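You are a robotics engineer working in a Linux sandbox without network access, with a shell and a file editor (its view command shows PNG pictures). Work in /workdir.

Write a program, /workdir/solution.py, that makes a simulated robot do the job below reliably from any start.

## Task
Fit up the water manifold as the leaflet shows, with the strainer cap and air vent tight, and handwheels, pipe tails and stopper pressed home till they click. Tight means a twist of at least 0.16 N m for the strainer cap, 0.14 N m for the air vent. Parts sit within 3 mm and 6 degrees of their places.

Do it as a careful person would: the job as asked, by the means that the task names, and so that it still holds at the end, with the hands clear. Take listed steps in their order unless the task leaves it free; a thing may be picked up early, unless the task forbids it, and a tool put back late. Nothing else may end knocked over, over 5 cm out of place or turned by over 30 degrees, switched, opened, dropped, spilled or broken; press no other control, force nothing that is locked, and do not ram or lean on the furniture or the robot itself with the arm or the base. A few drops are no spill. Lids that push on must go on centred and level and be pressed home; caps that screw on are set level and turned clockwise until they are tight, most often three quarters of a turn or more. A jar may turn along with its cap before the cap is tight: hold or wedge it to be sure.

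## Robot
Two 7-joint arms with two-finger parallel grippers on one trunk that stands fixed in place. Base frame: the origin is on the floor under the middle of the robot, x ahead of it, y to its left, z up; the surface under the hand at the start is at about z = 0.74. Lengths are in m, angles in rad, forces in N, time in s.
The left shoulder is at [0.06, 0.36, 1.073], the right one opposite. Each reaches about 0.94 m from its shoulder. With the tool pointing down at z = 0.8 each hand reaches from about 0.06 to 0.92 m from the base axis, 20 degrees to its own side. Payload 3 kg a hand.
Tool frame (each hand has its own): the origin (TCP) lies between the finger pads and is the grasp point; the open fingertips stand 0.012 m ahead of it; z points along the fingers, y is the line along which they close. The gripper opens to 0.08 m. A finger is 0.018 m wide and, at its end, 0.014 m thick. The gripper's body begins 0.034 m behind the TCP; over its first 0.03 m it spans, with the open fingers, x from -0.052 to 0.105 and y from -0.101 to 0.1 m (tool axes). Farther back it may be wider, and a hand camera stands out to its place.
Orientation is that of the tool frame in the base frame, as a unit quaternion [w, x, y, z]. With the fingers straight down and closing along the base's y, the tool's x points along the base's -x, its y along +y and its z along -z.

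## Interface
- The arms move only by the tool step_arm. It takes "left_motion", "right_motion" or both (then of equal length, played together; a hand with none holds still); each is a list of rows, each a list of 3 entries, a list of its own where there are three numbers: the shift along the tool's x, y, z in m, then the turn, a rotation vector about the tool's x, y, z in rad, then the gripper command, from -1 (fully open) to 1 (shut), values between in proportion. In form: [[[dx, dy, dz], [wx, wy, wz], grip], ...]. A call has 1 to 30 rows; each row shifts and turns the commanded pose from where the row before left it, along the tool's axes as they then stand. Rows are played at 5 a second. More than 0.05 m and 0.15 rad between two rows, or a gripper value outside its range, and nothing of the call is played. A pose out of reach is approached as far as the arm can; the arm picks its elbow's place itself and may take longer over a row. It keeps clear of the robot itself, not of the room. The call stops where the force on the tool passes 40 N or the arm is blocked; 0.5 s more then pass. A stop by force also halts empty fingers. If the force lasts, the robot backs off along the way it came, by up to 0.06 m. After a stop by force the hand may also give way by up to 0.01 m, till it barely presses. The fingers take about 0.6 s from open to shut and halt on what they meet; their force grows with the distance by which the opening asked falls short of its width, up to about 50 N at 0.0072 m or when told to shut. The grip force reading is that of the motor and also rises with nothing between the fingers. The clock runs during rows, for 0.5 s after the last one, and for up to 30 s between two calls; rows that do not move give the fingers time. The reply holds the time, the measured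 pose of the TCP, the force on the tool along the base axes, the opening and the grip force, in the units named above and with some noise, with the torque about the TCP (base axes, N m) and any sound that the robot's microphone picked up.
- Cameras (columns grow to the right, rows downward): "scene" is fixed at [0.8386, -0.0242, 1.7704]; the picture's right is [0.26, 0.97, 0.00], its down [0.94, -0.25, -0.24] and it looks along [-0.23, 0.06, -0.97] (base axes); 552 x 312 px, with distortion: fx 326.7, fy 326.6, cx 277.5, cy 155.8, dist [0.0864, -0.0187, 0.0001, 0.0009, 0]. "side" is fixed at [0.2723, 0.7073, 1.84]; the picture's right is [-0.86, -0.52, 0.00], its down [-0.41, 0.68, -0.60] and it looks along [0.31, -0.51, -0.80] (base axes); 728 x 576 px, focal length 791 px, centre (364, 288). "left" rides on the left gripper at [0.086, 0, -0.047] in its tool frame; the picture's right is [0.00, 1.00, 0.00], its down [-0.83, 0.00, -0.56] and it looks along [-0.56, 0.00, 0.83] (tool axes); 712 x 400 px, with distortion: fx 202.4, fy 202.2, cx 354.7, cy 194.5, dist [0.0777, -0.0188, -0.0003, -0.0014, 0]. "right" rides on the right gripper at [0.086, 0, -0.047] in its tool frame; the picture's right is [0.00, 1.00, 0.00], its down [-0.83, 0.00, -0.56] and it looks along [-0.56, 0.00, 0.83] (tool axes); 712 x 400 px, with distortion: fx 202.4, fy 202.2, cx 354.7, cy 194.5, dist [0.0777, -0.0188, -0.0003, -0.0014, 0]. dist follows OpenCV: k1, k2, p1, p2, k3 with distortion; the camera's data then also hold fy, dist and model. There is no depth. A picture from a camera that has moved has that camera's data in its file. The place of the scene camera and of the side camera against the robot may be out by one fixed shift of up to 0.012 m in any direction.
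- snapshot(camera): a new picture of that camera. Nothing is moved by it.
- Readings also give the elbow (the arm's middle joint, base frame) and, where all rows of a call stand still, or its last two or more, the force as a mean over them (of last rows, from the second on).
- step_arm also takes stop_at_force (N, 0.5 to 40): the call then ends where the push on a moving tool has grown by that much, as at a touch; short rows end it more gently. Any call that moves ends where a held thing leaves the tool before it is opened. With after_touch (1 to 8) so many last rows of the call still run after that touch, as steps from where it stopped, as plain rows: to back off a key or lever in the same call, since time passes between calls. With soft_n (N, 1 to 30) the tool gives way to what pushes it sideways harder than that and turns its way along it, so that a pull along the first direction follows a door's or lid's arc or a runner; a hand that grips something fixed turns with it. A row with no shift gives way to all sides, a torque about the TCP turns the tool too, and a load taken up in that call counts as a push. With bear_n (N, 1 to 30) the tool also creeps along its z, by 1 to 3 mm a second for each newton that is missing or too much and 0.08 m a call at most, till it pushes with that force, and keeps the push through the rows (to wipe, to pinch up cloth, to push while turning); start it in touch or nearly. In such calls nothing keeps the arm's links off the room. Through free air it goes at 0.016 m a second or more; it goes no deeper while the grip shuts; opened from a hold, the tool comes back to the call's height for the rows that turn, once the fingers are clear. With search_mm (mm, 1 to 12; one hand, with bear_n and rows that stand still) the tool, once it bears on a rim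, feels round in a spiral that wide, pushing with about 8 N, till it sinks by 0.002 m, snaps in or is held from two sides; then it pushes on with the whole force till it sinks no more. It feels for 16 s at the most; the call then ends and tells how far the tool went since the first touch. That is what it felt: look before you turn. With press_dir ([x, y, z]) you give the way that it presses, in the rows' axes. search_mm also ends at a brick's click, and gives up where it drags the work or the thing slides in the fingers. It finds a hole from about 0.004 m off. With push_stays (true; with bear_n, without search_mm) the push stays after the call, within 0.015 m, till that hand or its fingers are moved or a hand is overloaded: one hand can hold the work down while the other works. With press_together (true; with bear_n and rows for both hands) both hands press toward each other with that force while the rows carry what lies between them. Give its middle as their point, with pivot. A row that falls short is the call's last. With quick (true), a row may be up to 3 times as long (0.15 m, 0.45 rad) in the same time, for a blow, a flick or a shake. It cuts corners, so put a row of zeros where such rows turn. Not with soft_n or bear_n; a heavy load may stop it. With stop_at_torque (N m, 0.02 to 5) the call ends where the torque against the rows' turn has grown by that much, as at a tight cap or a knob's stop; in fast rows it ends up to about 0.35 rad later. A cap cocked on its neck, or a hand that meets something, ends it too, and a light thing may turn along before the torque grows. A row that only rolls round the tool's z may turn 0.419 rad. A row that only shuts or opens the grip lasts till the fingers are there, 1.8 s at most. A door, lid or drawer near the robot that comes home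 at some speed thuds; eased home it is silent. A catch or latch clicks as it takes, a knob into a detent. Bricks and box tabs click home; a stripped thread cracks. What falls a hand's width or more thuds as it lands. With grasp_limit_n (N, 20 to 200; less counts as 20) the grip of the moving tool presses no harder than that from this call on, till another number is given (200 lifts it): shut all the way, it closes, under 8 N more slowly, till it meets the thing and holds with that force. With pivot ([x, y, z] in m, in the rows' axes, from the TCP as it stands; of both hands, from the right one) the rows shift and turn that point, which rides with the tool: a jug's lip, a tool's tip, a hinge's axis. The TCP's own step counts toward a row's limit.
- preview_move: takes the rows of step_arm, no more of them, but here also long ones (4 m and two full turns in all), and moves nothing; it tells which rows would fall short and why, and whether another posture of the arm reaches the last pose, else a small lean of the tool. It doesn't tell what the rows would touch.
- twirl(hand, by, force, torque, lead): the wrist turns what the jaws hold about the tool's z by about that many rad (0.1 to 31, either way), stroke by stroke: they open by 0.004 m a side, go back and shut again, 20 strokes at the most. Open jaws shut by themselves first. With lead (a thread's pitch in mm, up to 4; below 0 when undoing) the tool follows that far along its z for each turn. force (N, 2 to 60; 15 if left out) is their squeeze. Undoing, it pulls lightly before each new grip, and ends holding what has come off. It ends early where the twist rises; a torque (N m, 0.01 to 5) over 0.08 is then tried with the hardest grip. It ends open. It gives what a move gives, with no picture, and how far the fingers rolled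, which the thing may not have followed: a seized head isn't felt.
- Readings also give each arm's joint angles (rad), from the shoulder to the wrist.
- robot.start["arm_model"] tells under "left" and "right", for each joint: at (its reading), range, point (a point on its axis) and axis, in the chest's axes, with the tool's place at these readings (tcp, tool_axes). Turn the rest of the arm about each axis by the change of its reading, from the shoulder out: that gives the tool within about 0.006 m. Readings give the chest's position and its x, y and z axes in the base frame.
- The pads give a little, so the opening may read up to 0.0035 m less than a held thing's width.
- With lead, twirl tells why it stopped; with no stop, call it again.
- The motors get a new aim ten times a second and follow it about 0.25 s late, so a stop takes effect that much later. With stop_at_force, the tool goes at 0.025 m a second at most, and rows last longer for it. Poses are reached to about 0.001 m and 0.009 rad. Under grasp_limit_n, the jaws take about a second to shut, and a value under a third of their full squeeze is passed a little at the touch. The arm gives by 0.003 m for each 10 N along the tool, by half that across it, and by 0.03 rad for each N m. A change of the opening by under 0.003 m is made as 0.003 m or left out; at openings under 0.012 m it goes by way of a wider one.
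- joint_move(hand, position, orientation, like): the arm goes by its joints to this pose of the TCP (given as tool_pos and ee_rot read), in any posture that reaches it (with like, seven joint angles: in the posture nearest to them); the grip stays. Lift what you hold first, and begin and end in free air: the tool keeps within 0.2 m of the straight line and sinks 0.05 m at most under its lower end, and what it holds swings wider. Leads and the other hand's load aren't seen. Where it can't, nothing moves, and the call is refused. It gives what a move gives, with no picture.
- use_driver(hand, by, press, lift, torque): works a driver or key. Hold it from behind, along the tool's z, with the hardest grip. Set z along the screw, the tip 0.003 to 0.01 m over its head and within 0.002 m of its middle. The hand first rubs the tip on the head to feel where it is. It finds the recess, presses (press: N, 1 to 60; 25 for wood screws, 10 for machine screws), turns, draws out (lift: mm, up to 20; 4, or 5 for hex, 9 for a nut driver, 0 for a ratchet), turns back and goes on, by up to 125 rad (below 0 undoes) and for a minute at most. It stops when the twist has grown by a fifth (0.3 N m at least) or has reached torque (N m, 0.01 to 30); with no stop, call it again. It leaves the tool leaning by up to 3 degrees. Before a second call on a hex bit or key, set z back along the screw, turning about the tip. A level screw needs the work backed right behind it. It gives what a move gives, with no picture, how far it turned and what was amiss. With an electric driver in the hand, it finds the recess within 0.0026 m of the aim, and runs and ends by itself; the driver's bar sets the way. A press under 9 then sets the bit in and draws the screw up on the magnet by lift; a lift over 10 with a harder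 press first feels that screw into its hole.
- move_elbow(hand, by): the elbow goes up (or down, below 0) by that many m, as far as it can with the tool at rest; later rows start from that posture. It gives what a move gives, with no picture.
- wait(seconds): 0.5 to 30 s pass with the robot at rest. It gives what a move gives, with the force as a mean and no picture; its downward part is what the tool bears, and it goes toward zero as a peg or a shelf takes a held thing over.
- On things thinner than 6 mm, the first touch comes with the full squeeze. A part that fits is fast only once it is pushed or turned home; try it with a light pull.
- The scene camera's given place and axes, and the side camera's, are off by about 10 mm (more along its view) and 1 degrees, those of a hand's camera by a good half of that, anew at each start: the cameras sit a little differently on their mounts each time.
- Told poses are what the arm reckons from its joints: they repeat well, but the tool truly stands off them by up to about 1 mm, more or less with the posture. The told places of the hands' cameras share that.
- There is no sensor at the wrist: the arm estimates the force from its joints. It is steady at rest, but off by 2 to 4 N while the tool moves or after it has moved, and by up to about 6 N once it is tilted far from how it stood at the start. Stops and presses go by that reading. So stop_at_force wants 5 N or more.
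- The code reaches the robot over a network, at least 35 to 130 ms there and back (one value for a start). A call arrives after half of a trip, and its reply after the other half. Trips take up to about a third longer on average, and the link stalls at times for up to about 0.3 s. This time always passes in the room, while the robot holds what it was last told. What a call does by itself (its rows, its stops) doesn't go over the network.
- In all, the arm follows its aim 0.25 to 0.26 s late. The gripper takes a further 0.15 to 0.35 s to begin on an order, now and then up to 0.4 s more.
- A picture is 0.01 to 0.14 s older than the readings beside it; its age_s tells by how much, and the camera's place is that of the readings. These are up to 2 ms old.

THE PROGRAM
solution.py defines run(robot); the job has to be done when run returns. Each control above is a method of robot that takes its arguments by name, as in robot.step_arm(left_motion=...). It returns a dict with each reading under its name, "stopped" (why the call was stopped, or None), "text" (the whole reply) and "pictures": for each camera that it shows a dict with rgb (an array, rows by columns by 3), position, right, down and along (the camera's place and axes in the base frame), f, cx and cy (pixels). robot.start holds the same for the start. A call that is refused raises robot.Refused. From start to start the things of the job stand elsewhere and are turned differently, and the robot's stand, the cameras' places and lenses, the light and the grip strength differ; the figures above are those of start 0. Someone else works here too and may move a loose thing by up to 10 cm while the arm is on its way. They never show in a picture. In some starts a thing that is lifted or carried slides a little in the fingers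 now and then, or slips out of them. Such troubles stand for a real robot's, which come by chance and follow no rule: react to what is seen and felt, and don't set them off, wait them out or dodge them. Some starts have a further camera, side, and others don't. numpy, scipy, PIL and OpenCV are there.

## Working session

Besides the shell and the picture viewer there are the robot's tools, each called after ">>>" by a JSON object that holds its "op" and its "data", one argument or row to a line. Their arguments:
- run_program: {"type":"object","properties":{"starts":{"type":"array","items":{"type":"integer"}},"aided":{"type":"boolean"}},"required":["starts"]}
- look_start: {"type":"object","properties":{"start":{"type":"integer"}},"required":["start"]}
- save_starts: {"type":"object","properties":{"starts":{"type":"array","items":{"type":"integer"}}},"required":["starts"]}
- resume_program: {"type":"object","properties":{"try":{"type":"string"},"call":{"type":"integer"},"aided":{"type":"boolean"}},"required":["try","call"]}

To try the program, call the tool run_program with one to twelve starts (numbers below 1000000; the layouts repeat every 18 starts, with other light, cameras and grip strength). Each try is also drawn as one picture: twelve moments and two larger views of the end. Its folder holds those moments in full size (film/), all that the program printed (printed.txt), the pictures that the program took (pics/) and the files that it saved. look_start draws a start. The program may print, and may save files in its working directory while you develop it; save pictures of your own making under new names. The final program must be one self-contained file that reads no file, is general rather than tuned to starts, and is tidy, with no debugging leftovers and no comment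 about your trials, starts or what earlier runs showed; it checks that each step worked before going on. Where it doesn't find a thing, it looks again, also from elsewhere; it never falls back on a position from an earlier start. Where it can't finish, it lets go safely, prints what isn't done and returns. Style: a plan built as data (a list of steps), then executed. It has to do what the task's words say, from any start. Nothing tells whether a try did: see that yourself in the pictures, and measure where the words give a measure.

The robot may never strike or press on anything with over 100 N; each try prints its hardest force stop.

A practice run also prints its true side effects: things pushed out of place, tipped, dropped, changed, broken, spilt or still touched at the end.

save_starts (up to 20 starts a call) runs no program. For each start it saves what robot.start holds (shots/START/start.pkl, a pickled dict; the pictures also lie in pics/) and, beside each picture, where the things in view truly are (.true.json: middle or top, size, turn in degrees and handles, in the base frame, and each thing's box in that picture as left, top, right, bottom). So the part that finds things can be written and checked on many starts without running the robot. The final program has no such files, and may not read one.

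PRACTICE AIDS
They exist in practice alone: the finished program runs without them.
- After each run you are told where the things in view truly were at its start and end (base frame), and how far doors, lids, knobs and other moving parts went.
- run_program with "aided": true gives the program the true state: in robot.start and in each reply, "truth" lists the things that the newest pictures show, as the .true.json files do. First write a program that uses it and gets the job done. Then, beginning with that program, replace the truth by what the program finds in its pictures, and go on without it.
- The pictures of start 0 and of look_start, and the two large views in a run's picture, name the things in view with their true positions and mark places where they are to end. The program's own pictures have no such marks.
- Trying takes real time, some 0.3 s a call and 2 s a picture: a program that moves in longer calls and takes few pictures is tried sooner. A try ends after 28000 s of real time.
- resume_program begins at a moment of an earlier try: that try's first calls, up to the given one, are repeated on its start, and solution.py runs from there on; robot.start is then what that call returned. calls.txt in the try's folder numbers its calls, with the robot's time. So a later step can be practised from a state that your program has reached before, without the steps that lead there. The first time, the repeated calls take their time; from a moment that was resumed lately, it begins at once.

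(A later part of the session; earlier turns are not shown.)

View /workdir/tmp/a.png

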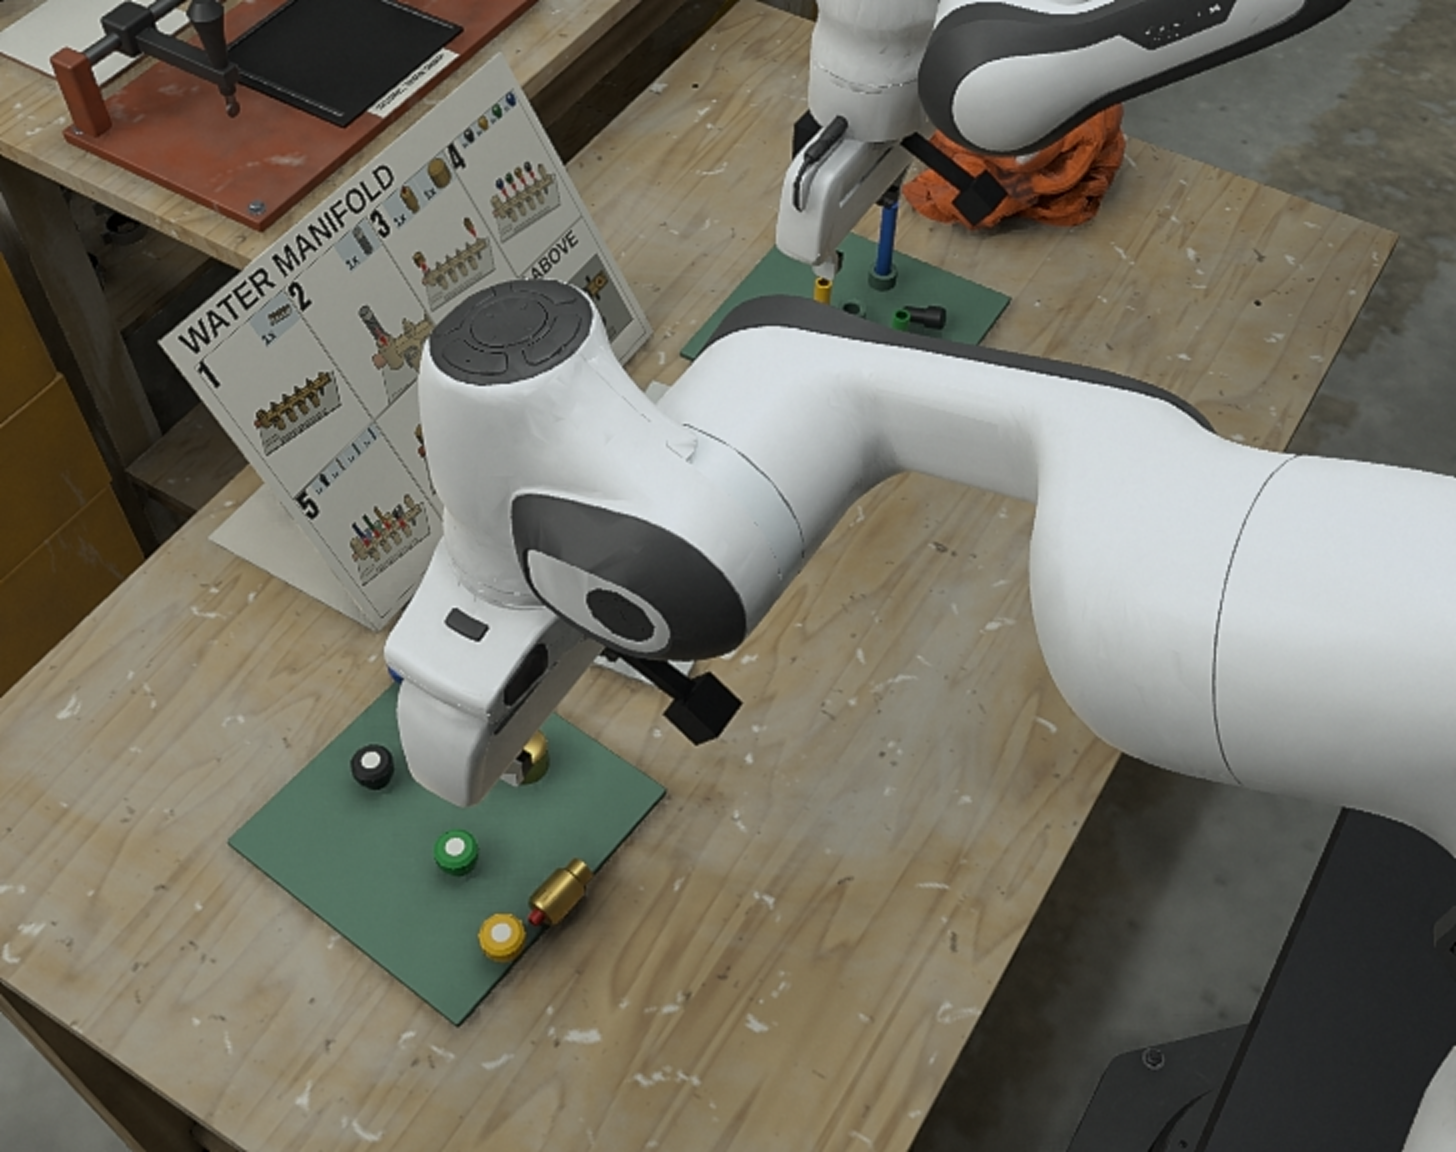

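View /workdir/tmp/b.png

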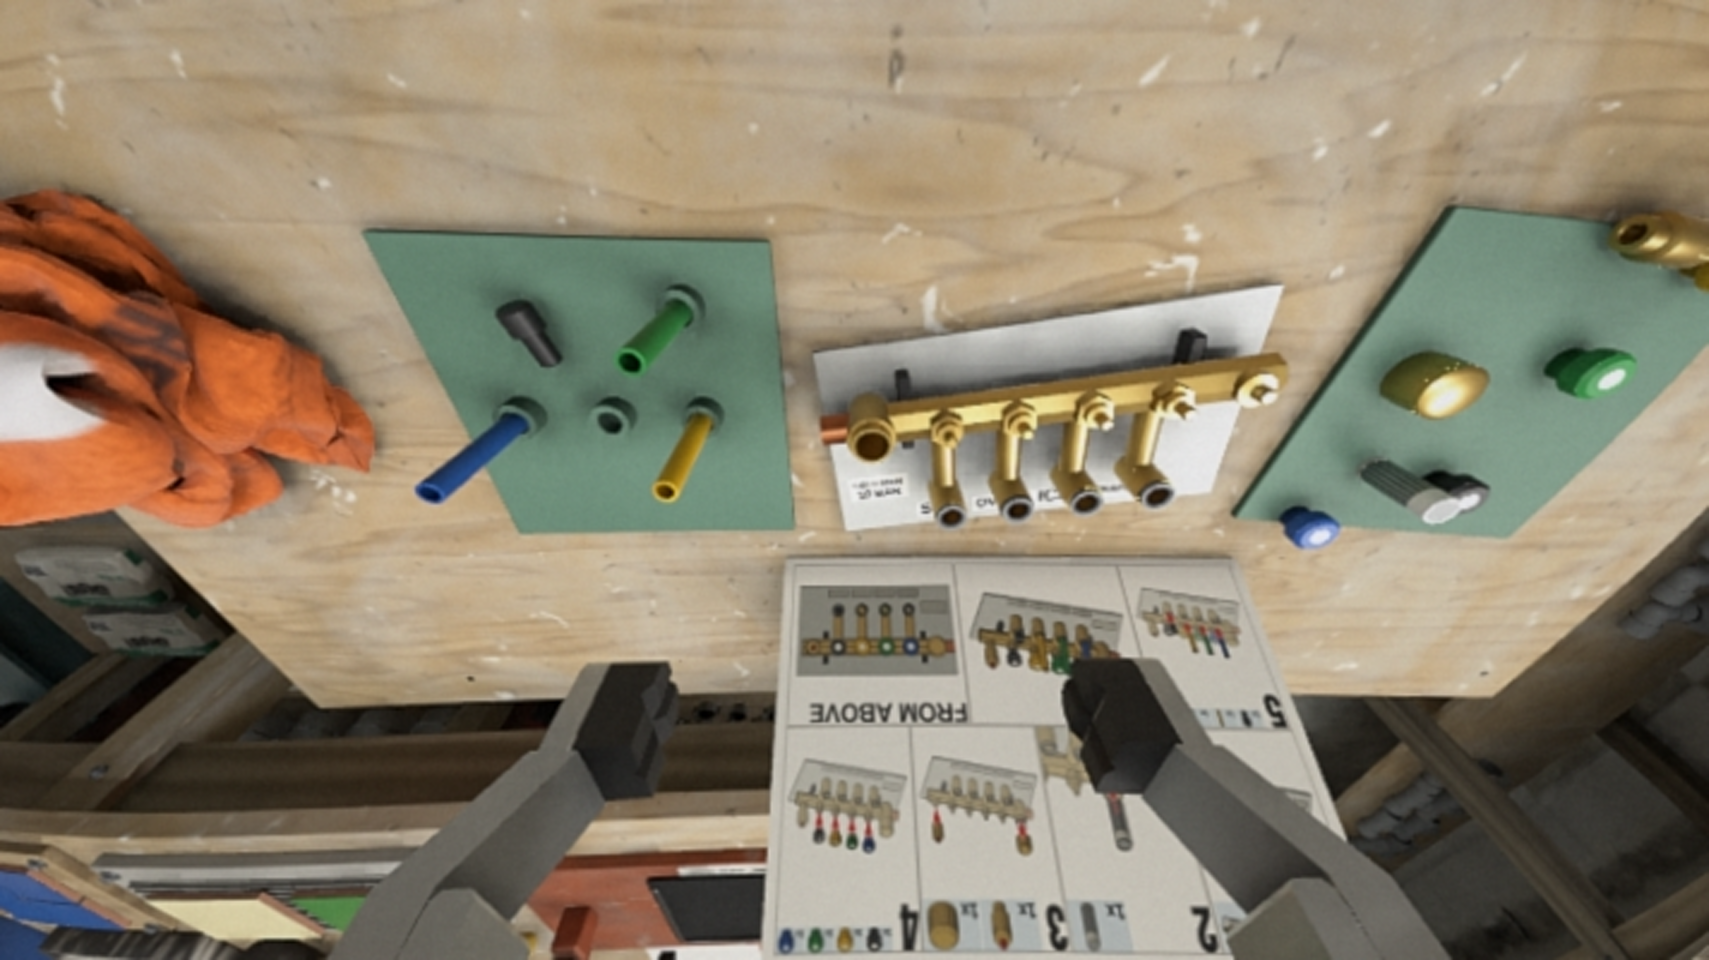

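View /workdir/tmp/c.png

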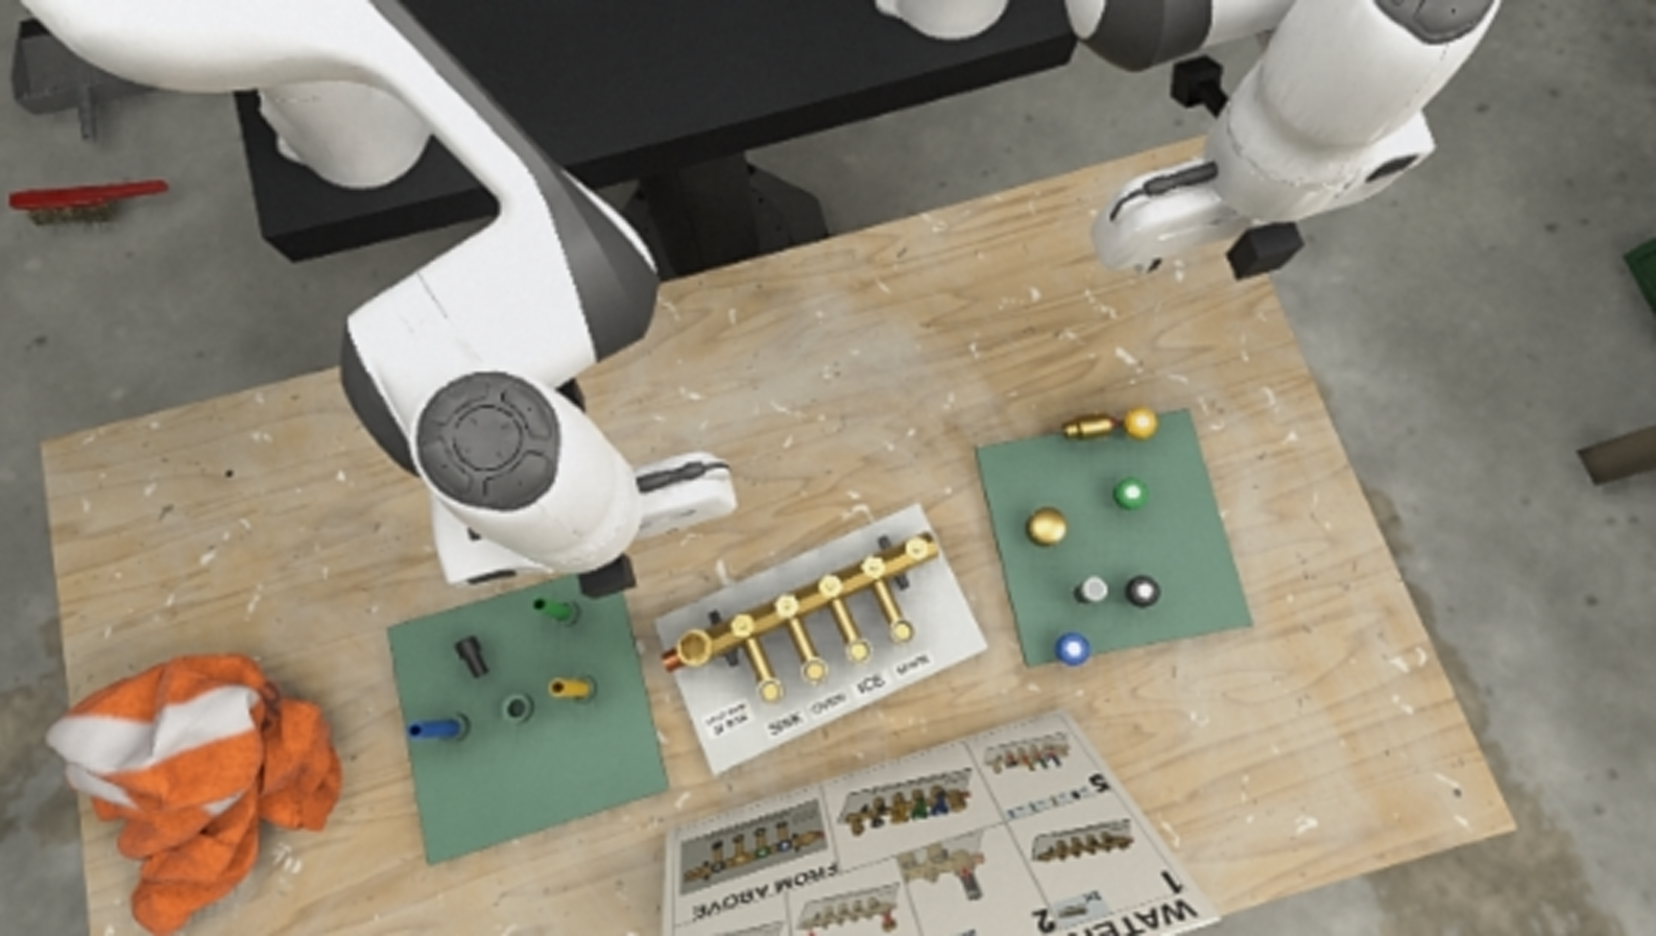

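```bash
cd /workdir; python3 -c "
import cv2,numpy as np,json,glob,pickle
for k in range(2):
    ims=[]
    for s in range(k*9,k*9+9):
        a=cv2.imread(f'shots/{s}/pics/000_scene.png'); a=cv2.resize(a,(640,362),interpolation=cv2.INTER_CUBIC); cv2.putText(a,str(s),(5,25),0,1,(0,0,255),2); ims.append(a)
    cv2.imwrite(f'tmp/m{k}.png',np.vstack([np.hstack(ims[i*3:i*3+3]) for i in range(3)]))
for s in range(18):
    T={}
    d=pickle.load(open(f'shots/{s}/start.pkl','rb'))
    print('---',s, d['left_tool_pos'], d['right_tool_pos'], {c:(p['rgb'].shape[:2],p['f']) for c,p in d['pictures'].items()})
    for f in glob.glob(f'shots/{s}/pics/*.true.json'):
        for t in json.load(open(f))['things']:
            T[(t['name'],tuple(t['centre']))]=t
    print('; '.join(f\"{k[0]} {t['centre']} y{t['yaw']:.0f} t{t['tilt']}\" for k,t in sorted(T.items())))
"
```

```text
--- 0 [0.5921, 0.351, 1.0959] [0.6727, -0.1475, 1.035] {'scene': ((312, 552), 326.7), 'right': ((400, 712), 202.4), 'left': ((400, 712), 202.4), 'side': ((576, 728), 791.3)}
air vent [0.64, 0.332, 0.762] y-91 t90; blanking stopper [0.693, -0.358, 0.758] y12 t81; handwheel [0.653, 0.381, 0.761] y-148 t0; handwheel [0.722, 0.345, 0.761] y88 t0; handwheel [0.823, 0.32, 0.761] y-47 t0; handwheel [0.858, 0.231, 0.761] y-133 t0; leaflet [1.008, -0.002, 0.873] y-90 t0; pipe board [0.755, -0.32, 0.752] y-90 t0; pipe tail [0.675, -0.26, 0.798] y-90 t0; pipe tail [0.755, -0.39, 0.798] y-90 t0; pipe tail [0.755, -0.26, 0.798] y-90 t0; strainer [0.808, 0.264, 0.776] y-117 t0; strainer cap [0.731, 0.248, 0.763] y-21 t0; valve parts board [0.755, 0.315, 0.744] y-96 t0; water manifold [0.77, -0.012, 0.776] y98 t0
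--- 1 [0.529, 0.1614, 1.0078] [0.4898, -0.2463, 1.0388] {'scene': ((312, 552), 315.6), 'right': ((400, 712), 202.4), 'left': ((400, 712), 202.4), 'side': ((576, 728), 540.9)}
air vent [0.807, 0.299, 0.754] y118 t90; blanking stopper [0.644, -0.466, 0.759] y24 t90; handwheel [0.584, -0.021, 0.753] y85 t180; handwheel [0.649, 0.147, 0.761] y102 t0; handwheel [0.686, 0.218, 0.761] y26 t0; handwheel [0.739, 0.374, 0.753] y-78 t0; pipe board [0.695, -0.428, 0.752] y-94 t0; pipe tail [0.62, -0.362, 0.798] y-94 t0; pipe tail [0.69, -0.498, 0.798] y-94 t0; pipe tail [0.7, -0.368, 0.798] y-94 t0; strainer [0.734, 0.236, 0.776] y-83 t0; strainer cap [0.742, 0.166, 0.763] y-83 t0; valve parts board [0.677, 0.163, 0.744] y-83 t0; water manifold [0.659, -0.146, 0.776] y-9 t0
--- 2 [0.5831, 0.2682, 1.102] [0.6518, -0.1977, 1.084] {'scene': ((312, 552), 412.0), 'right': ((400, 712), 202.4), 'left': ((400, 712), 202.4), 'side': ((576, 728), 735.6)}
air vent [0.627, 0.134, 0.762] y160 t90; blanking stopper [0.612, -0.41, 0.759] y69 t90; handwheel [0.481, 0.1, 0.753] y86 t0; handwheel [0.641, 0.305, 0.761] y-91 t0; handwheel [0.695, 0.193, 0.761] y-118 t0; handwheel [0.77, 0.295, 0.761] y143 t0; leaflet [0.914, -0.077, 0.873] y-88 t0; pipe board [0.653, -0.381, 0.752] y-81 t0; pipe tail [0.564, -0.335, 0.798] y-81 t0; pipe tail [0.643, -0.322, 0.798] y-81 t0; pipe tail [0.664, -0.45, 0.798] y-81 t0; strainer [0.651, 0.263, 0.776] y-18 t0; strainer cap [0.709, 0.257, 0.763] y160 t0; valve parts board [0.65, 0.245, 0.744] y-91 t0; water manifold [0.567, -0.051, 0.776] y-4 t0
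--- 3 [0.5454, 0.3376, 1.1017] [0.6537, -0.2309, 1.0585] {'scene': ((312, 552), 412.0), 'right': ((400, 712), 202.4), 'left': ((400, 712), 202.4), 'side': ((576, 728), 640.0)}
air vent [0.753, 0.319, 0.762] y8 t90; blanking stopper [0.632, -0.32, 0.759] y-17 t90; handwheel [0.597, 0.285, 0.761] y-34 t0; handwheel [0.597, 0.396, 0.761] y-61 t0; handwheel [0.652, 0.359, 0.761] y-89 t0; handwheel [0.867, 0.313, 0.753] y-62 t0; leaflet [0.92, -0.034, 0.873] y-91 t0; pipe board [0.634, -0.339, 0.752] y-102 t0; pipe tail [0.568, -0.263, 0.798] y-102 t0; pipe tail [0.619, -0.407, 0.798] y-102 t0; pipe tail [0.646, -0.28, 0.798] y-102 t0; strainer [0.693, 0.343, 0.776] y-69 t0; strainer cap [0.7, 0.28, 0.763] y-14 t0; valve parts board [0.663, 0.3, 0.744] y-89 t0; water manifold [0.6, -0.013, 0.776] y161 t0
--- 4 [0.526, 0.1988, 1.0617] [0.5777, -0.3118, 0.9957] {'scene': ((312, 552), 412.0), 'right': ((400, 712), 202.4), 'left': ((400, 712), 202.4), 'side': ((576, 728), 791.3)}
air vent [0.598, 0.298, 0.754] y-103 t90; blanking stopper [0.611, -0.498, 0.759] y-18 t90; handwheel [0.417, 0.03, 0.753] y117 t0; handwheel [0.6, 0.108, 0.761] y118 t0; handwheel [0.627, 0.033, 0.761] y45 t0; handwheel [0.646, 0.209, 0.761] y-86 t0; leaflet [0.921, -0.187, 0.873] y-90 t0; pipe board [0.643, -0.479, 0.752] y-96 t0; pipe tail [0.569, -0.411, 0.798] y-96 t0; pipe tail [0.635, -0.548, 0.798] y-96 t0; pipe tail [0.649, -0.419, 0.798] y-96 t0; strainer [0.681, 0.091, 0.776] y-57 t0; strainer cap [0.591, 0.213, 0.763] y112 t0; valve parts board [0.659, 0.15, 0.744] y-86 t0; water manifold [0.594, -0.153, 0.776] y-168 t0
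--- 5 [0.557, 0.1549, 1.0848] [0.5138, -0.2526, 1.0963] {'scene': ((312, 552), 326.7), 'right': ((400, 712), 202.4), 'left': ((400, 712), 202.4), 'side': ((576, 728), 678.8)}
air vent [0.802, 0.139, 0.756] y-18 t96; blanking stopper [0.673, -0.459, 0.759] y132 t90; handwheel [0.466, -0.011, 0.753] y40 t0; handwheel [0.565, 0.27, 0.753] y75 t0; handwheel [0.591, 0.166, 0.761] y-93 t0; handwheel [0.664, 0.084, 0.761] y-140 t0; pipe board [0.627, -0.476, 0.752] y-94 t0; pipe tail [0.552, -0.41, 0.798] y-94 t0; pipe tail [0.622, -0.546, 0.798] y-94 t0; pipe tail [0.632, -0.416, 0.798] y-94 t0; strainer [0.683, 0.14, 0.776] y-53 t0; strainer cap [0.601, 0.087, 0.763] y-169 t0; valve parts board [0.659, 0.099, 0.744] y-89 t0; water manifold [0.597, -0.178, 0.776] y166 t0
--- 6 [0.5659, 0.2862, 1.0557] [0.6204, -0.3222, 1.1036] {'scene': ((312, 552), 351.0), 'right': ((400, 712), 202.4), 'left': ((400, 712), 202.4), 'side': ((576, 728), 720.7)}
air vent [0.824, 0.19, 0.762] y98 t90; blanking stopper [0.722, -0.411, 0.759] y-169 t90; handwheel [0.567, 0.235, 0.753] y2 t0; handwheel [0.656, 0.274, 0.761] y-103 t0; handwheel [0.753, 0.319, 0.761] y-125 t0; handwheel [0.822, 0.439, 0.753] y-42 t180; pipe board [0.67, -0.41, 0.752] y-82 t0; pipe tail [0.582, -0.363, 0.798] y-82 t0; pipe tail [0.662, -0.351, 0.798] y-82 t0; pipe tail [0.681, -0.479, 0.798] y-82 t0; strainer [0.664, 0.319, 0.776] y-31 t0; strainer cap [0.763, 0.245, 0.763] y-144 t0; valve parts board [0.714, 0.265, 0.744] y-93 t0; water manifold [0.623, -0.066, 0.776] y-90 t0
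--- 7 [0.5009, 0.2154, 1.0609] [0.5897, -0.1802, 1.0837] {'scene': ((312, 552), 268.8), 'right': ((400, 712), 202.4), 'left': ((400, 712), 202.4), 'side': ((576, 728), 791.3)}
air vent [0.846, 0.25, 0.762] y130 t90; blanking stopper [0.715, -0.389, 0.758] y72 t81; handwheel [0.624, 0.236, 0.761] y55 t0; handwheel [0.663, 0.089, 0.761] y-9 t0; handwheel [0.69, 0.272, 0.761] y-87 t0; handwheel [0.695, 0.203, 0.761] y-81 t0; pipe board [0.739, -0.403, 0.752] y-91 t0; pipe tail [0.66, -0.342, 0.798] y-91 t0; pipe tail [0.738, -0.473, 0.798] y-91 t0; pipe tail [0.74, -0.343, 0.798] y-91 t0; strainer [0.773, 0.275, 0.776] y-157 t0; strainer cap [0.785, 0.204, 0.763] y97 t0; valve parts board [0.739, 0.216, 0.744] y-81 t0; water manifold [0.691, -0.09, 0.776] y-22 t0
--- 8 [0.5395, 0.152, 1.0638] [0.5701, -0.3504, 1.0876] {'scene': ((312, 552), 412.0), 'right': ((400, 712), 202.4), 'left': ((400, 712), 202.4), 'side': ((576, 728), 791.3)}
air vent [0.606, 0.29, 0.756] y127 t96; blanking stopper [0.669, -0.486, 0.758] y179 t81; handwheel [0.613, 0.112, 0.761] y-113 t0; handwheel [0.664, 0.192, 0.761] y-4 t0; handwheel [0.74, 0.104, 0.761] y67 t0; handwheel [0.755, 0.21, 0.761] y76 t0; pipe board [0.63, -0.515, 0.752] y-99 t0; pipe tail [0.56, -0.444, 0.798] y-99 t0; pipe tail [0.619, -0.584, 0.798] y-99 t0; pipe tail [0.639, -0.456, 0.798] y-99 t0; strainer [0.707, 0.205, 0.776] y14 t0; strainer cap [0.586, 0.208, 0.763] y87 t0; valve parts board [0.655, 0.15, 0.744] y-90 t0; water manifold [0.639, -0.151, 0.776] y-83 t0
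--- 9 [0.5261, 0.2683, 1.101] [0.5571, -0.1632, 1.0459] {'scene': ((312, 552), 358.5), 'right': ((400, 712), 202.4), 'left': ((400, 712), 202.4), 'side': ((576, 728), 673.0)}
air vent [0.524, 0.367, 0.762] y180 t90; blanking stopper [0.613, -0.306, 0.759] y-45 t90; handwheel [0.587, 0.304, 0.761] y64 t0; handwheel [0.592, 0.488, 0.753] y51 t0; handwheel [0.642, 0.356, 0.761] y132 t0; handwheel [0.766, 0.177, 0.753] y41 t0; leaflet [0.907, 0.022, 0.873] y-91 t0; pipe board [0.611, -0.324, 0.752] y-86 t0; pipe tail [0.527, -0.269, 0.798] y-86 t0; pipe tail [0.607, -0.264, 0.798] y-86 t0; pipe tail [0.615, -0.394, 0.798] y-86 t0; strainer [0.689, 0.348, 0.776] y-96 t0; strainer cap [0.642, 0.266, 0.763] y69 t0; valve parts board [0.617, 0.291, 0.744] y-96 t0; water manifold [0.593, -0.026, 0.776] y-16 t0
--- 10 [0.5927, 0.2532, 1.1002] [0.4965, -0.1731, 0.9977] {'scene': ((312, 552), 308.9), 'right': ((400, 712), 202.4), 'left': ((400, 712), 202.4), 'side': ((576, 728), 737.7)}
air vent [0.749, 0.137, 0.762] y31 t90; blanking stopper [0.745, -0.435, 0.759] y71 t90; handwheel [0.604, 0.161, 0.761] y-147 t0; handwheel [0.639, 0.27, 0.761] y-14 t0; handwheel [0.696, 0.258, 0.761] y1 t0; handwheel [0.719, 0.427, 0.753] y36 t0; pipe board [0.698, -0.372, 0.752] y-87 t0; pipe tail [0.615, -0.317, 0.798] y-87 t0; pipe tail [0.694, -0.312, 0.798] y-87 t0; pipe tail [0.702, -0.442, 0.798] y-87 t0; strainer [0.769, 0.301, 0.776] y36 t0; strainer cap [0.77, 0.211, 0.763] y-114 t0; valve parts board [0.705, 0.25, 0.744] y-90 t0; water manifold [0.683, -0.063, 0.776] y-89 t0
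--- 11 [0.6236, 0.2432, 0.9985] [0.4808, -0.2552, 0.9993] {'scene': ((312, 552), 345.9), 'right': ((400, 712), 202.4), 'left': ((400, 712), 202.4), 'side': ((576, 728), 738.8)}
air vent [0.869, 0.144, 0.754] y121 t90; blanking stopper [0.655, -0.413, 0.759] y-85 t90; handwheel [0.61, 0.193, 0.761] y-99 t0; handwheel [0.668, 0.396, 0.753] y-58 t0; handwheel [0.695, 0.31, 0.761] y-90 t0; handwheel [0.711, 0.233, 0.761] y-167 t0; pipe board [0.687, -0.414, 0.752] y-96 t0; pipe tail [0.614, -0.346, 0.798] y-96 t0; pipe tail [0.68, -0.484, 0.798] y-96 t0; pipe tail [0.694, -0.355, 0.798] y-96 t0; strainer [0.77, 0.315, 0.776] y-90 t0; strainer cap [0.77, 0.245, 0.763] y-90 t0; valve parts board [0.705, 0.25, 0.744] y-90 t0; water manifold [0.711, -0.053, 0.776] y-91 t0
--- 12 [0.5766, 0.1499, 1.0139] [0.4709, -0.2221, 1.0913] {'scene': ((312, 552), 378.1), 'right': ((400, 712), 202.4), 'left': ((400, 712), 202.4), 'side': ((576, 728), 623.8)}
air vent [0.723, 0.1, 0.762] y85 t90; blanking stopper [0.648, -0.479, 0.758] y0 t81; handwheel [0.608, 0.265, 0.761] y142 t0; handwheel [0.655, 0.144, 0.761] y-34 t0; handwheel [0.682, 0.241, 0.761] y-88 t0; handwheel [0.832, 0.008, 0.753] y67 t180; pipe tail [0.625, -0.36, 0.798] y-90 t0; pipe tail [0.705, -0.49, 0.798] y-90 t0; pipe tail [0.705, -0.36, 0.798] y-90 t0; strainer [0.757, 0.248, 0.776] y-88 t0; strainer cap [0.723, 0.16, 0.763] y-82 t0; valve parts board [0.694, 0.181, 0.744] y-88 t0; water manifold [0.684, -0.096, 0.776] y179 t0
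--- 13 [0.5434, 0.2662, 1.029] [0.5863, -0.2043, 1.0183] {'scene': ((312, 552), 412.0), 'right': ((400, 712), 202.4), 'left': ((400, 712), 202.4), 'side': ((576, 728), 791.3)}
air vent [0.806, 0.304, 0.754] y91 t90; blanking stopper [0.613, -0.349, 0.759] y-38 t90; handwheel [0.575, 0.238, 0.761] y-24 t0; handwheel [0.628, 0.304, 0.761] y32 t0; handwheel [0.648, 0.074, 0.753] y-40 t0; handwheel [0.654, 0.239, 0.761] y132 t0; leaflet [0.892, -0.059, 0.873] y-89 t0; pipe board [0.628, -0.377, 0.752] y-100 t0; pipe tail [0.559, -0.304, 0.798] y-100 t0; pipe tail [0.616, -0.446, 0.798] y-100 t0; pipe tail [0.638, -0.318, 0.798] y-100 t0; strainer [0.707, 0.309, 0.776] y-86 t0; strainer cap [0.712, 0.239, 0.763] y-86 t0; valve parts board [0.647, 0.24, 0.744] y-86 t0; water manifold [0.609, -0.061, 0.776] y4 t0
--- 14 [0.6411, 0.2346, 0.9991] [0.6145, -0.2119, 1.05] {'scene': ((312, 552), 412.0), 'right': ((400, 712), 202.4), 'left': ((400, 712), 202.4), 'side': ((576, 728), 749.4)}
air vent [0.72, 0.352, 0.754] y-44 t90; blanking stopper [0.714, -0.389, 0.759] y-62 t90; handwheel [0.66, 0.269, 0.761] y11 t0; handwheel [0.765, 0.198, 0.761] y18 t0; handwheel [0.814, 0.035, 0.753] y-26 t0; handwheel [0.888, 0.123, 0.753] y171 t180; leaflet [0.967, -0.115, 0.873] y-89 t0; pipe board [0.67, -0.445, 0.752] y-94 t0; pipe tail [0.594, -0.379, 0.798] y-94 t0; pipe tail [0.664, -0.515, 0.798] y-94 t0; pipe tail [0.674, -0.385, 0.798] y-94 t0; strainer [0.66, 0.216, 0.776] y170 t0; strainer cap [0.709, 0.161, 0.763] y-93 t0; valve parts board [0.705, 0.2, 0.744] y-90 t0; water manifold [0.628, -0.146, 0.776] y-7 t0
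--- 15 [0.5876, 0.3332, 1.0178] [0.616, -0.2279, 1.0409] {'scene': ((312, 552), 412.0), 'right': ((400, 712), 202.4), 'left': ((400, 712), 202.4), 'side': ((576, 728), 681.2)}
air vent [0.729, 0.357, 0.762] y-1 t90; blanking stopper [0.616, -0.426, 0.758] y3 t81; handwheel [0.635, 0.255, 0.761] y-177 t0; handwheel [0.693, 0.134, 0.761] y-180 t0; handwheel [0.693, 0.259, 0.761] y75 t0; handwheel [0.782, 0.184, 0.761] y-151 t0; leaflet [0.962, -0.036, 0.873] y-89 t0; pipe board [0.679, -0.388, 0.752] y-82 t0; pipe tail [0.591, -0.34, 0.798] y-82 t0; pipe tail [0.67, -0.329, 0.798] y-82 t0; pipe tail [0.689, -0.458, 0.798] y-82 t0; strainer [0.642, 0.311, 0.776] y164 t0; strainer cap [0.77, 0.245, 0.763] y-90 t0; valve parts board [0.705, 0.25, 0.744] y-90 t0; water manifold [0.622, -0.037, 0.776] y161 t0
--- 16 [0.5992, 0.3559, 1.0016] [0.6162, -0.1929, 1.0493] {'scene': ((312, 552), 274.4), 'right': ((400, 712), 202.4), 'left': ((400, 712), 202.4), 'side': ((576, 728), 791.3)}
air vent [0.714, 0.534, 0.754] y86 t90; blanking stopper [0.656, -0.329, 0.759] y52 t90; handwheel [0.592, 0.129, 0.753] y125 t0; handwheel [0.65, 0.306, 0.761] y-73 t0; handwheel [0.77, 0.281, 0.761] y21 t0; handwheel [0.882, 0.292, 0.753] y10 t180; leaflet [0.965, -0.011, 0.873] y-91 t0; pipe board [0.705, -0.32, 0.752] y-90 t0; pipe tail [0.625, -0.26, 0.798] y-90 t0; pipe tail [0.705, -0.39, 0.798] y-90 t0; pipe tail [0.705, -0.26, 0.798] y-90 t0; strainer [0.745, 0.361, 0.776] y141 t0; strainer cap [0.663, 0.236, 0.763] y-63 t0; valve parts board [0.705, 0.3, 0.744] y-90 t0; water manifold [0.744, 0.002, 0.776] y93 t0
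--- 17 [0.529, 0.2968, 1.0312] [0.6392, -0.1427, 1.0357] {'scene': ((312, 552), 412.0), 'right': ((400, 712), 202.4), 'left': ((400, 712), 202.4), 'side': ((576, 728), 791.3)}
air vent [0.559, 0.277, 0.754] y-129 t90; blanking stopper [0.773, -0.294, 0.759] y57 t90; handwheel [0.692, 0.316, 0.761] y102 t0; handwheel [0.824, 0.285, 0.761] y-58 t0; handwheel [0.879, 0.506, 0.753] y-165 t0; handwheel [0.943, 0.292, 0.753] y149 t0; leaflet [0.988, -0.001, 0.873] y-89 t0; pipe board [0.714, -0.314, 0.752] y-90 t0; pipe tail [0.634, -0.254, 0.798] y-90 t0; pipe tail [0.714, -0.384, 0.798] y-90 t0; pipe tail [0.714, -0.254, 0.798] y-90 t0; strainer [0.82, 0.415, 0.776] y-90 t0; strainer cap [0.82, 0.345, 0.763] y-90 t0; valve parts board [0.755, 0.35, 0.744] y-90 t0; water manifold [0.693, 0.017, 0.776] y172 t0
```

View /workdir/tmp/m0.png

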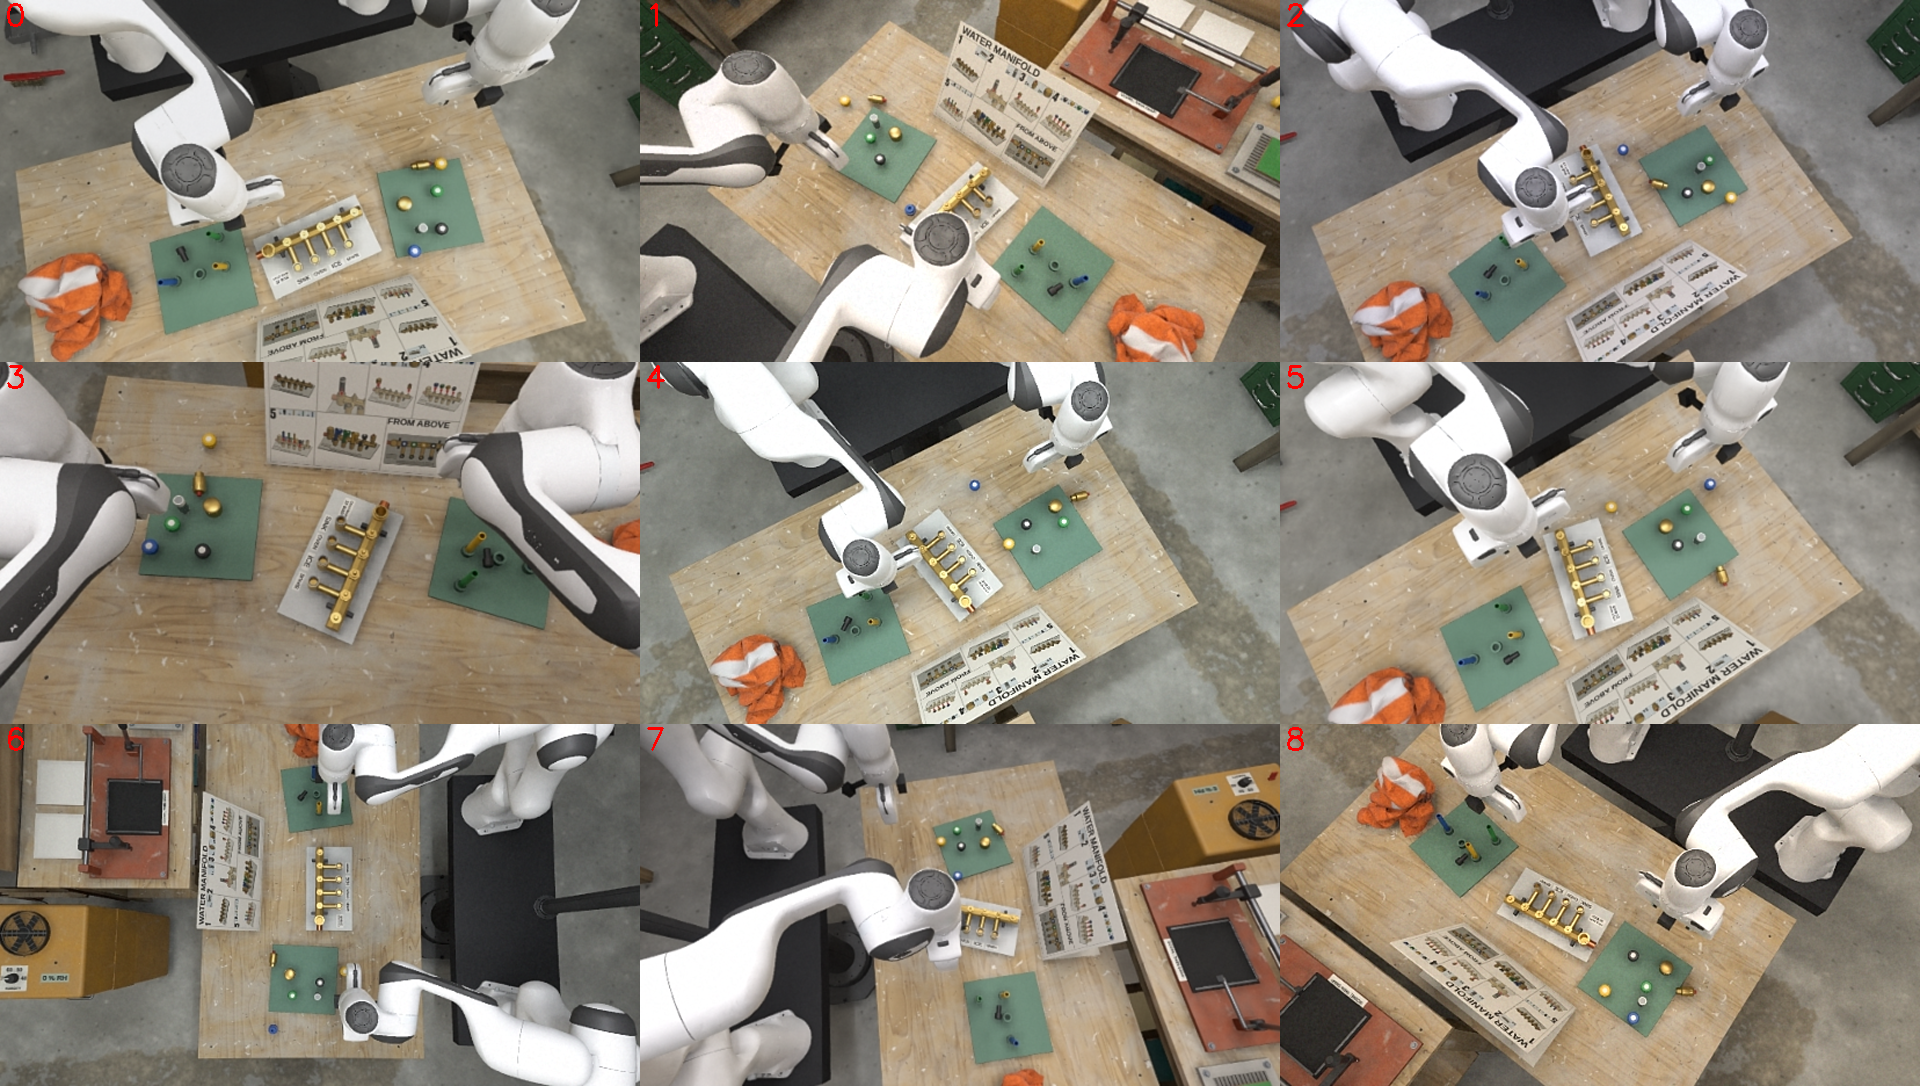

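View /workdir/tmp/m1.png

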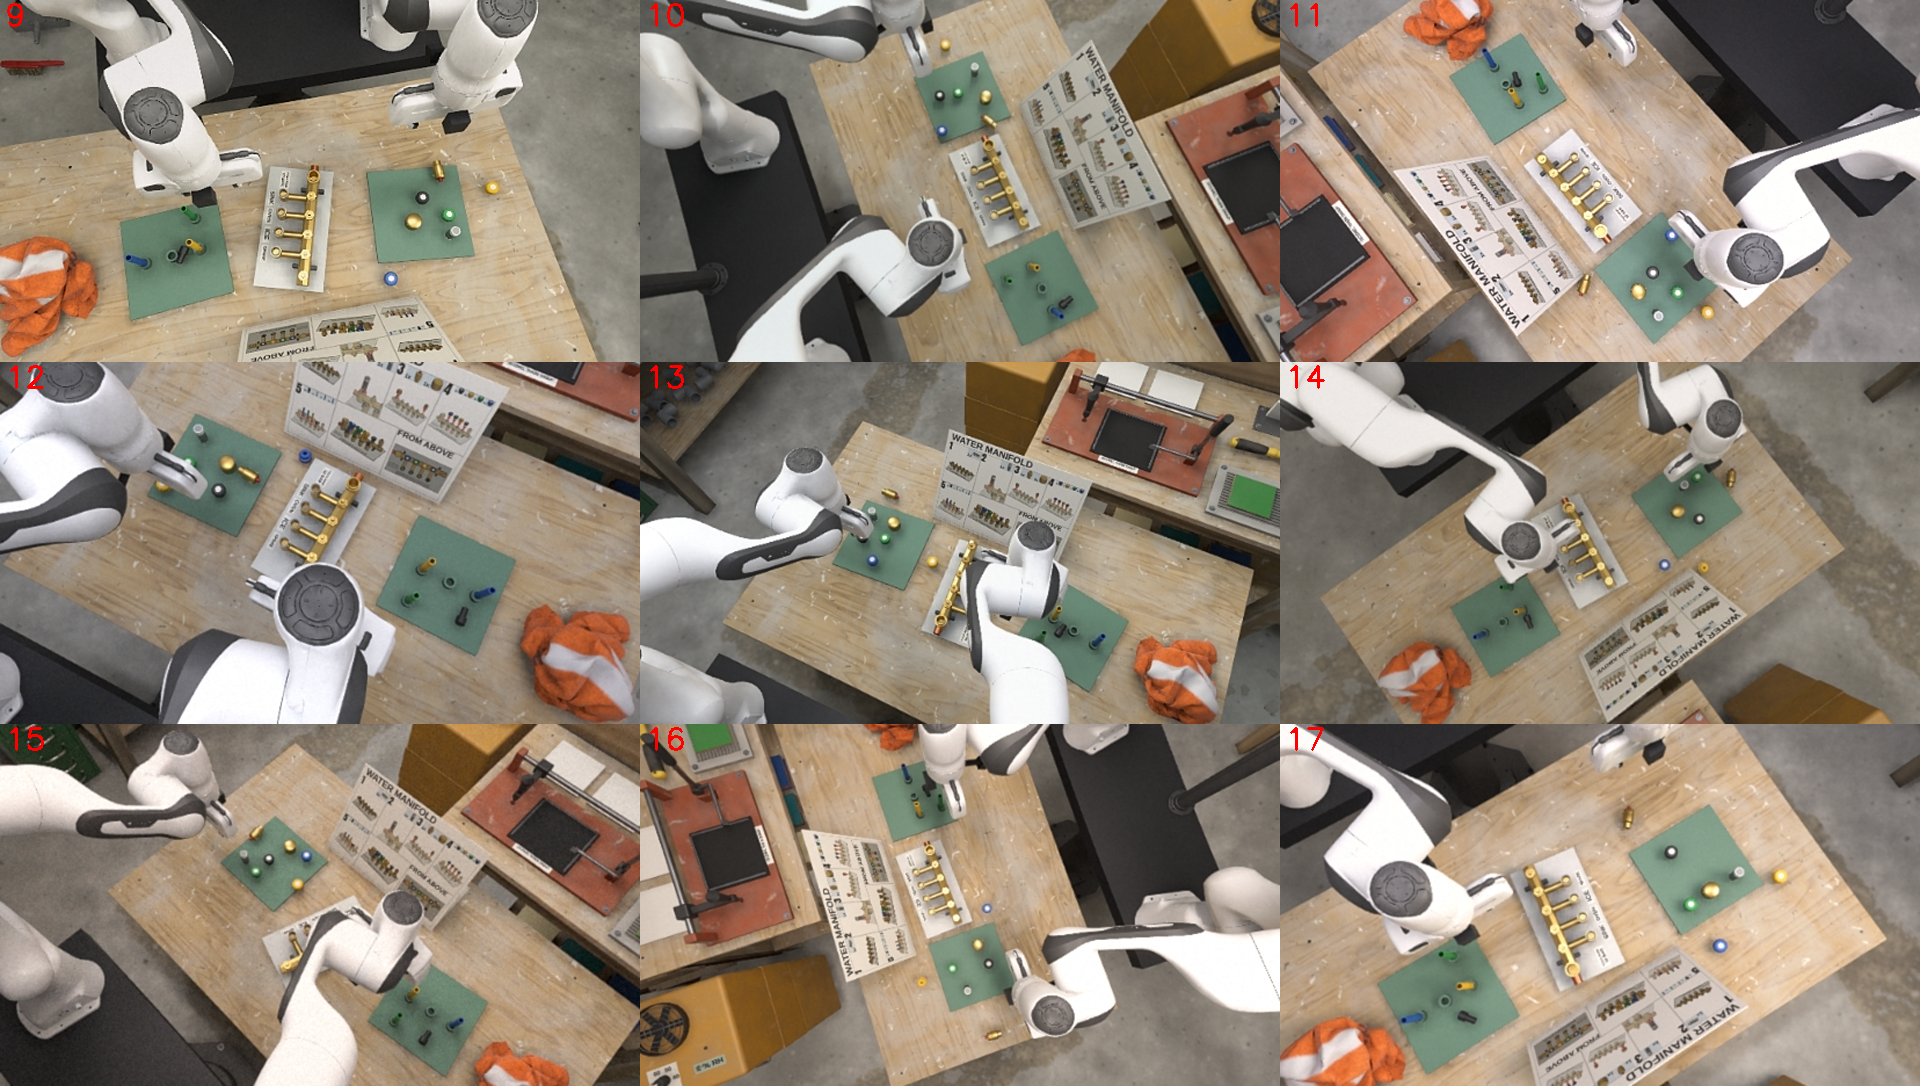

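```bash
mkdir -p /workdir/dev; cd /workdir; cat > dev/base.py <<'EOF'
import math, time, pickle
import numpy as np, cv2
from scipy.spatial.transform import Rotation as Rot

def quat_R(q): return Rot.from_quat([q[1],q[2],q[3],q[0]]).as_matrix()
def R_quat(R):
    q=Rot.from_matrix(R).as_quat(); return [float(q[3]),float(q[0]),float(q[1]),float(q[2])]
def rv(v): return Rot.from_rotvec(np.asarray(v,float)).as_matrix()
def logR(R): return Rot.from_matrix(R).as_rotvec()
DOWN=np.diag([-1.,1.,-1.])
def Rz(a): return rv([0,0,a])
def Ry(a): return rv([0,a,0])
def Rx(a): return rv([a,0,0])
def tool(yaw=0,pitch=0): return Rz(math.radians(yaw))@Ry(-math.radians(pitch))@DOWN
class Rig:
    def __init__(s,robot):
        s.r=robot; s.last=robot.start; s.grip={'left':-1,'right':-1}; s.n=0; s.truth=robot.start.get('truth')
    def pose(s,h): return np.array(s.last[h+'_tool_pos']),quat_R(s.last[h+'_ee_rot'])
    def call(s,name,**k):
        s.last=getattr(s.r,name)(**k)
        if s.last.get('truth'): s.truth=s.last['truth']
        return s.last
    def rows(s,h,p,R,step=0.045,turn=0.14):
        p0,R0=s.pose(h); p=np.array(p,float)
        w=logR(R0.T@R); n=max(1,math.ceil(max(np.linalg.norm(p-p0)/step,np.linalg.norm(w)/turn)))
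        out=[]
        for i in range(n):
            Ri=R0@rv(w*i/n)
            out.append([(Ri.T@(p-p0)/n).tolist(),(w/n).tolist(),s.grip[h]])
        return out
    def go(s,h,p,R=None,step=0.045,turn=0.14,**k):
        if R is None: R=s.pose(h)[1]
        rows=s.rows(h,p,R,step,turn)
        for i in range(0,len(rows),30):
            r=s.call('step_arm',**{h+'_motion':rows[i:i+30]},**k)
            if r['stopped']: print('STOP',r['stopped']); break
        p1,R1=s.pose(h)
        print(h,'go',np.round(p,4),'err',np.round((p1-p)*1000,1),np.round(np.degrees(logR(R.T@R1)),2),'t',r['time'],'F',r[h+'_contact_force'],list(r.get('pictures',{})))
        return r
    def setgrip(s,h,g,**k):
        s.grip[h]=g
        return s.call('step_arm',**{h+'_motion':[[[0,0,0],[0,0,0],g]]},**k)
    def snap(s,c,tag=''):
        r=s.r.snapshot(camera=c); p=r['pictures'][c]
        if r.get('truth'): s.truth=r['truth']
        d=dict(p); d['reading']={k:v for k,v in r.items() if k not in('pictures',)}
        pickle.dump(d,open(f'v{s.n:03d}_{c}{tag}.pkl','wb')); s.n+=1
        return p
EOF
cat > dev/e1.py <<'EOF'
def run(robot):
    g=Rig(robot)
    print(robot.start.keys()); print(robot.start.get('truth'))
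    r=g.go('left',[0.55,0.45,1.1],tool())
    print(r['text']); print(r.keys())
    r=robot.snapshot(camera='left'); print(r['text']); print(r.keys())
    for y in (-0.13,0.0,0.1):
        g.go('right',[0.87,y,0.95],tool(0,50)); g.snap('right')
        g.go('right',[0.94,y,1.05],tool(0,50)); g.snap('right')
    g.go('right',[0.7,-0.1,1.0],tool(0,0))
    for y in (-0.12,0.0,0.1):
        g.go('right',[0.78,y,0.86],tool(0,0)); g.snap('right')
    g.go('right',[0.70,0,0.84],tool(0,30)); g.snap('right')
    g.go('right',[0.70,-0.1,1.0],tool(0,0))
    g.go('right',[0.70,-0.36,0.89],tool(0,0)); g.snap('right')
    g.go('left',[0.68,0.33,0.81],tool(0,0)); g.snap('left')
    g.go('left',[0.68,0.33,0.85],tool(0,0))
    g.go('left',[0.8,0.27,0.84],tool(0,0)); g.snap('left')
    g.go('left',[0.7,0.3,1.0],tool(0,0))
EOF
cat dev/base.py dev/e1.py > solution.py
```

```text
(no output)
```

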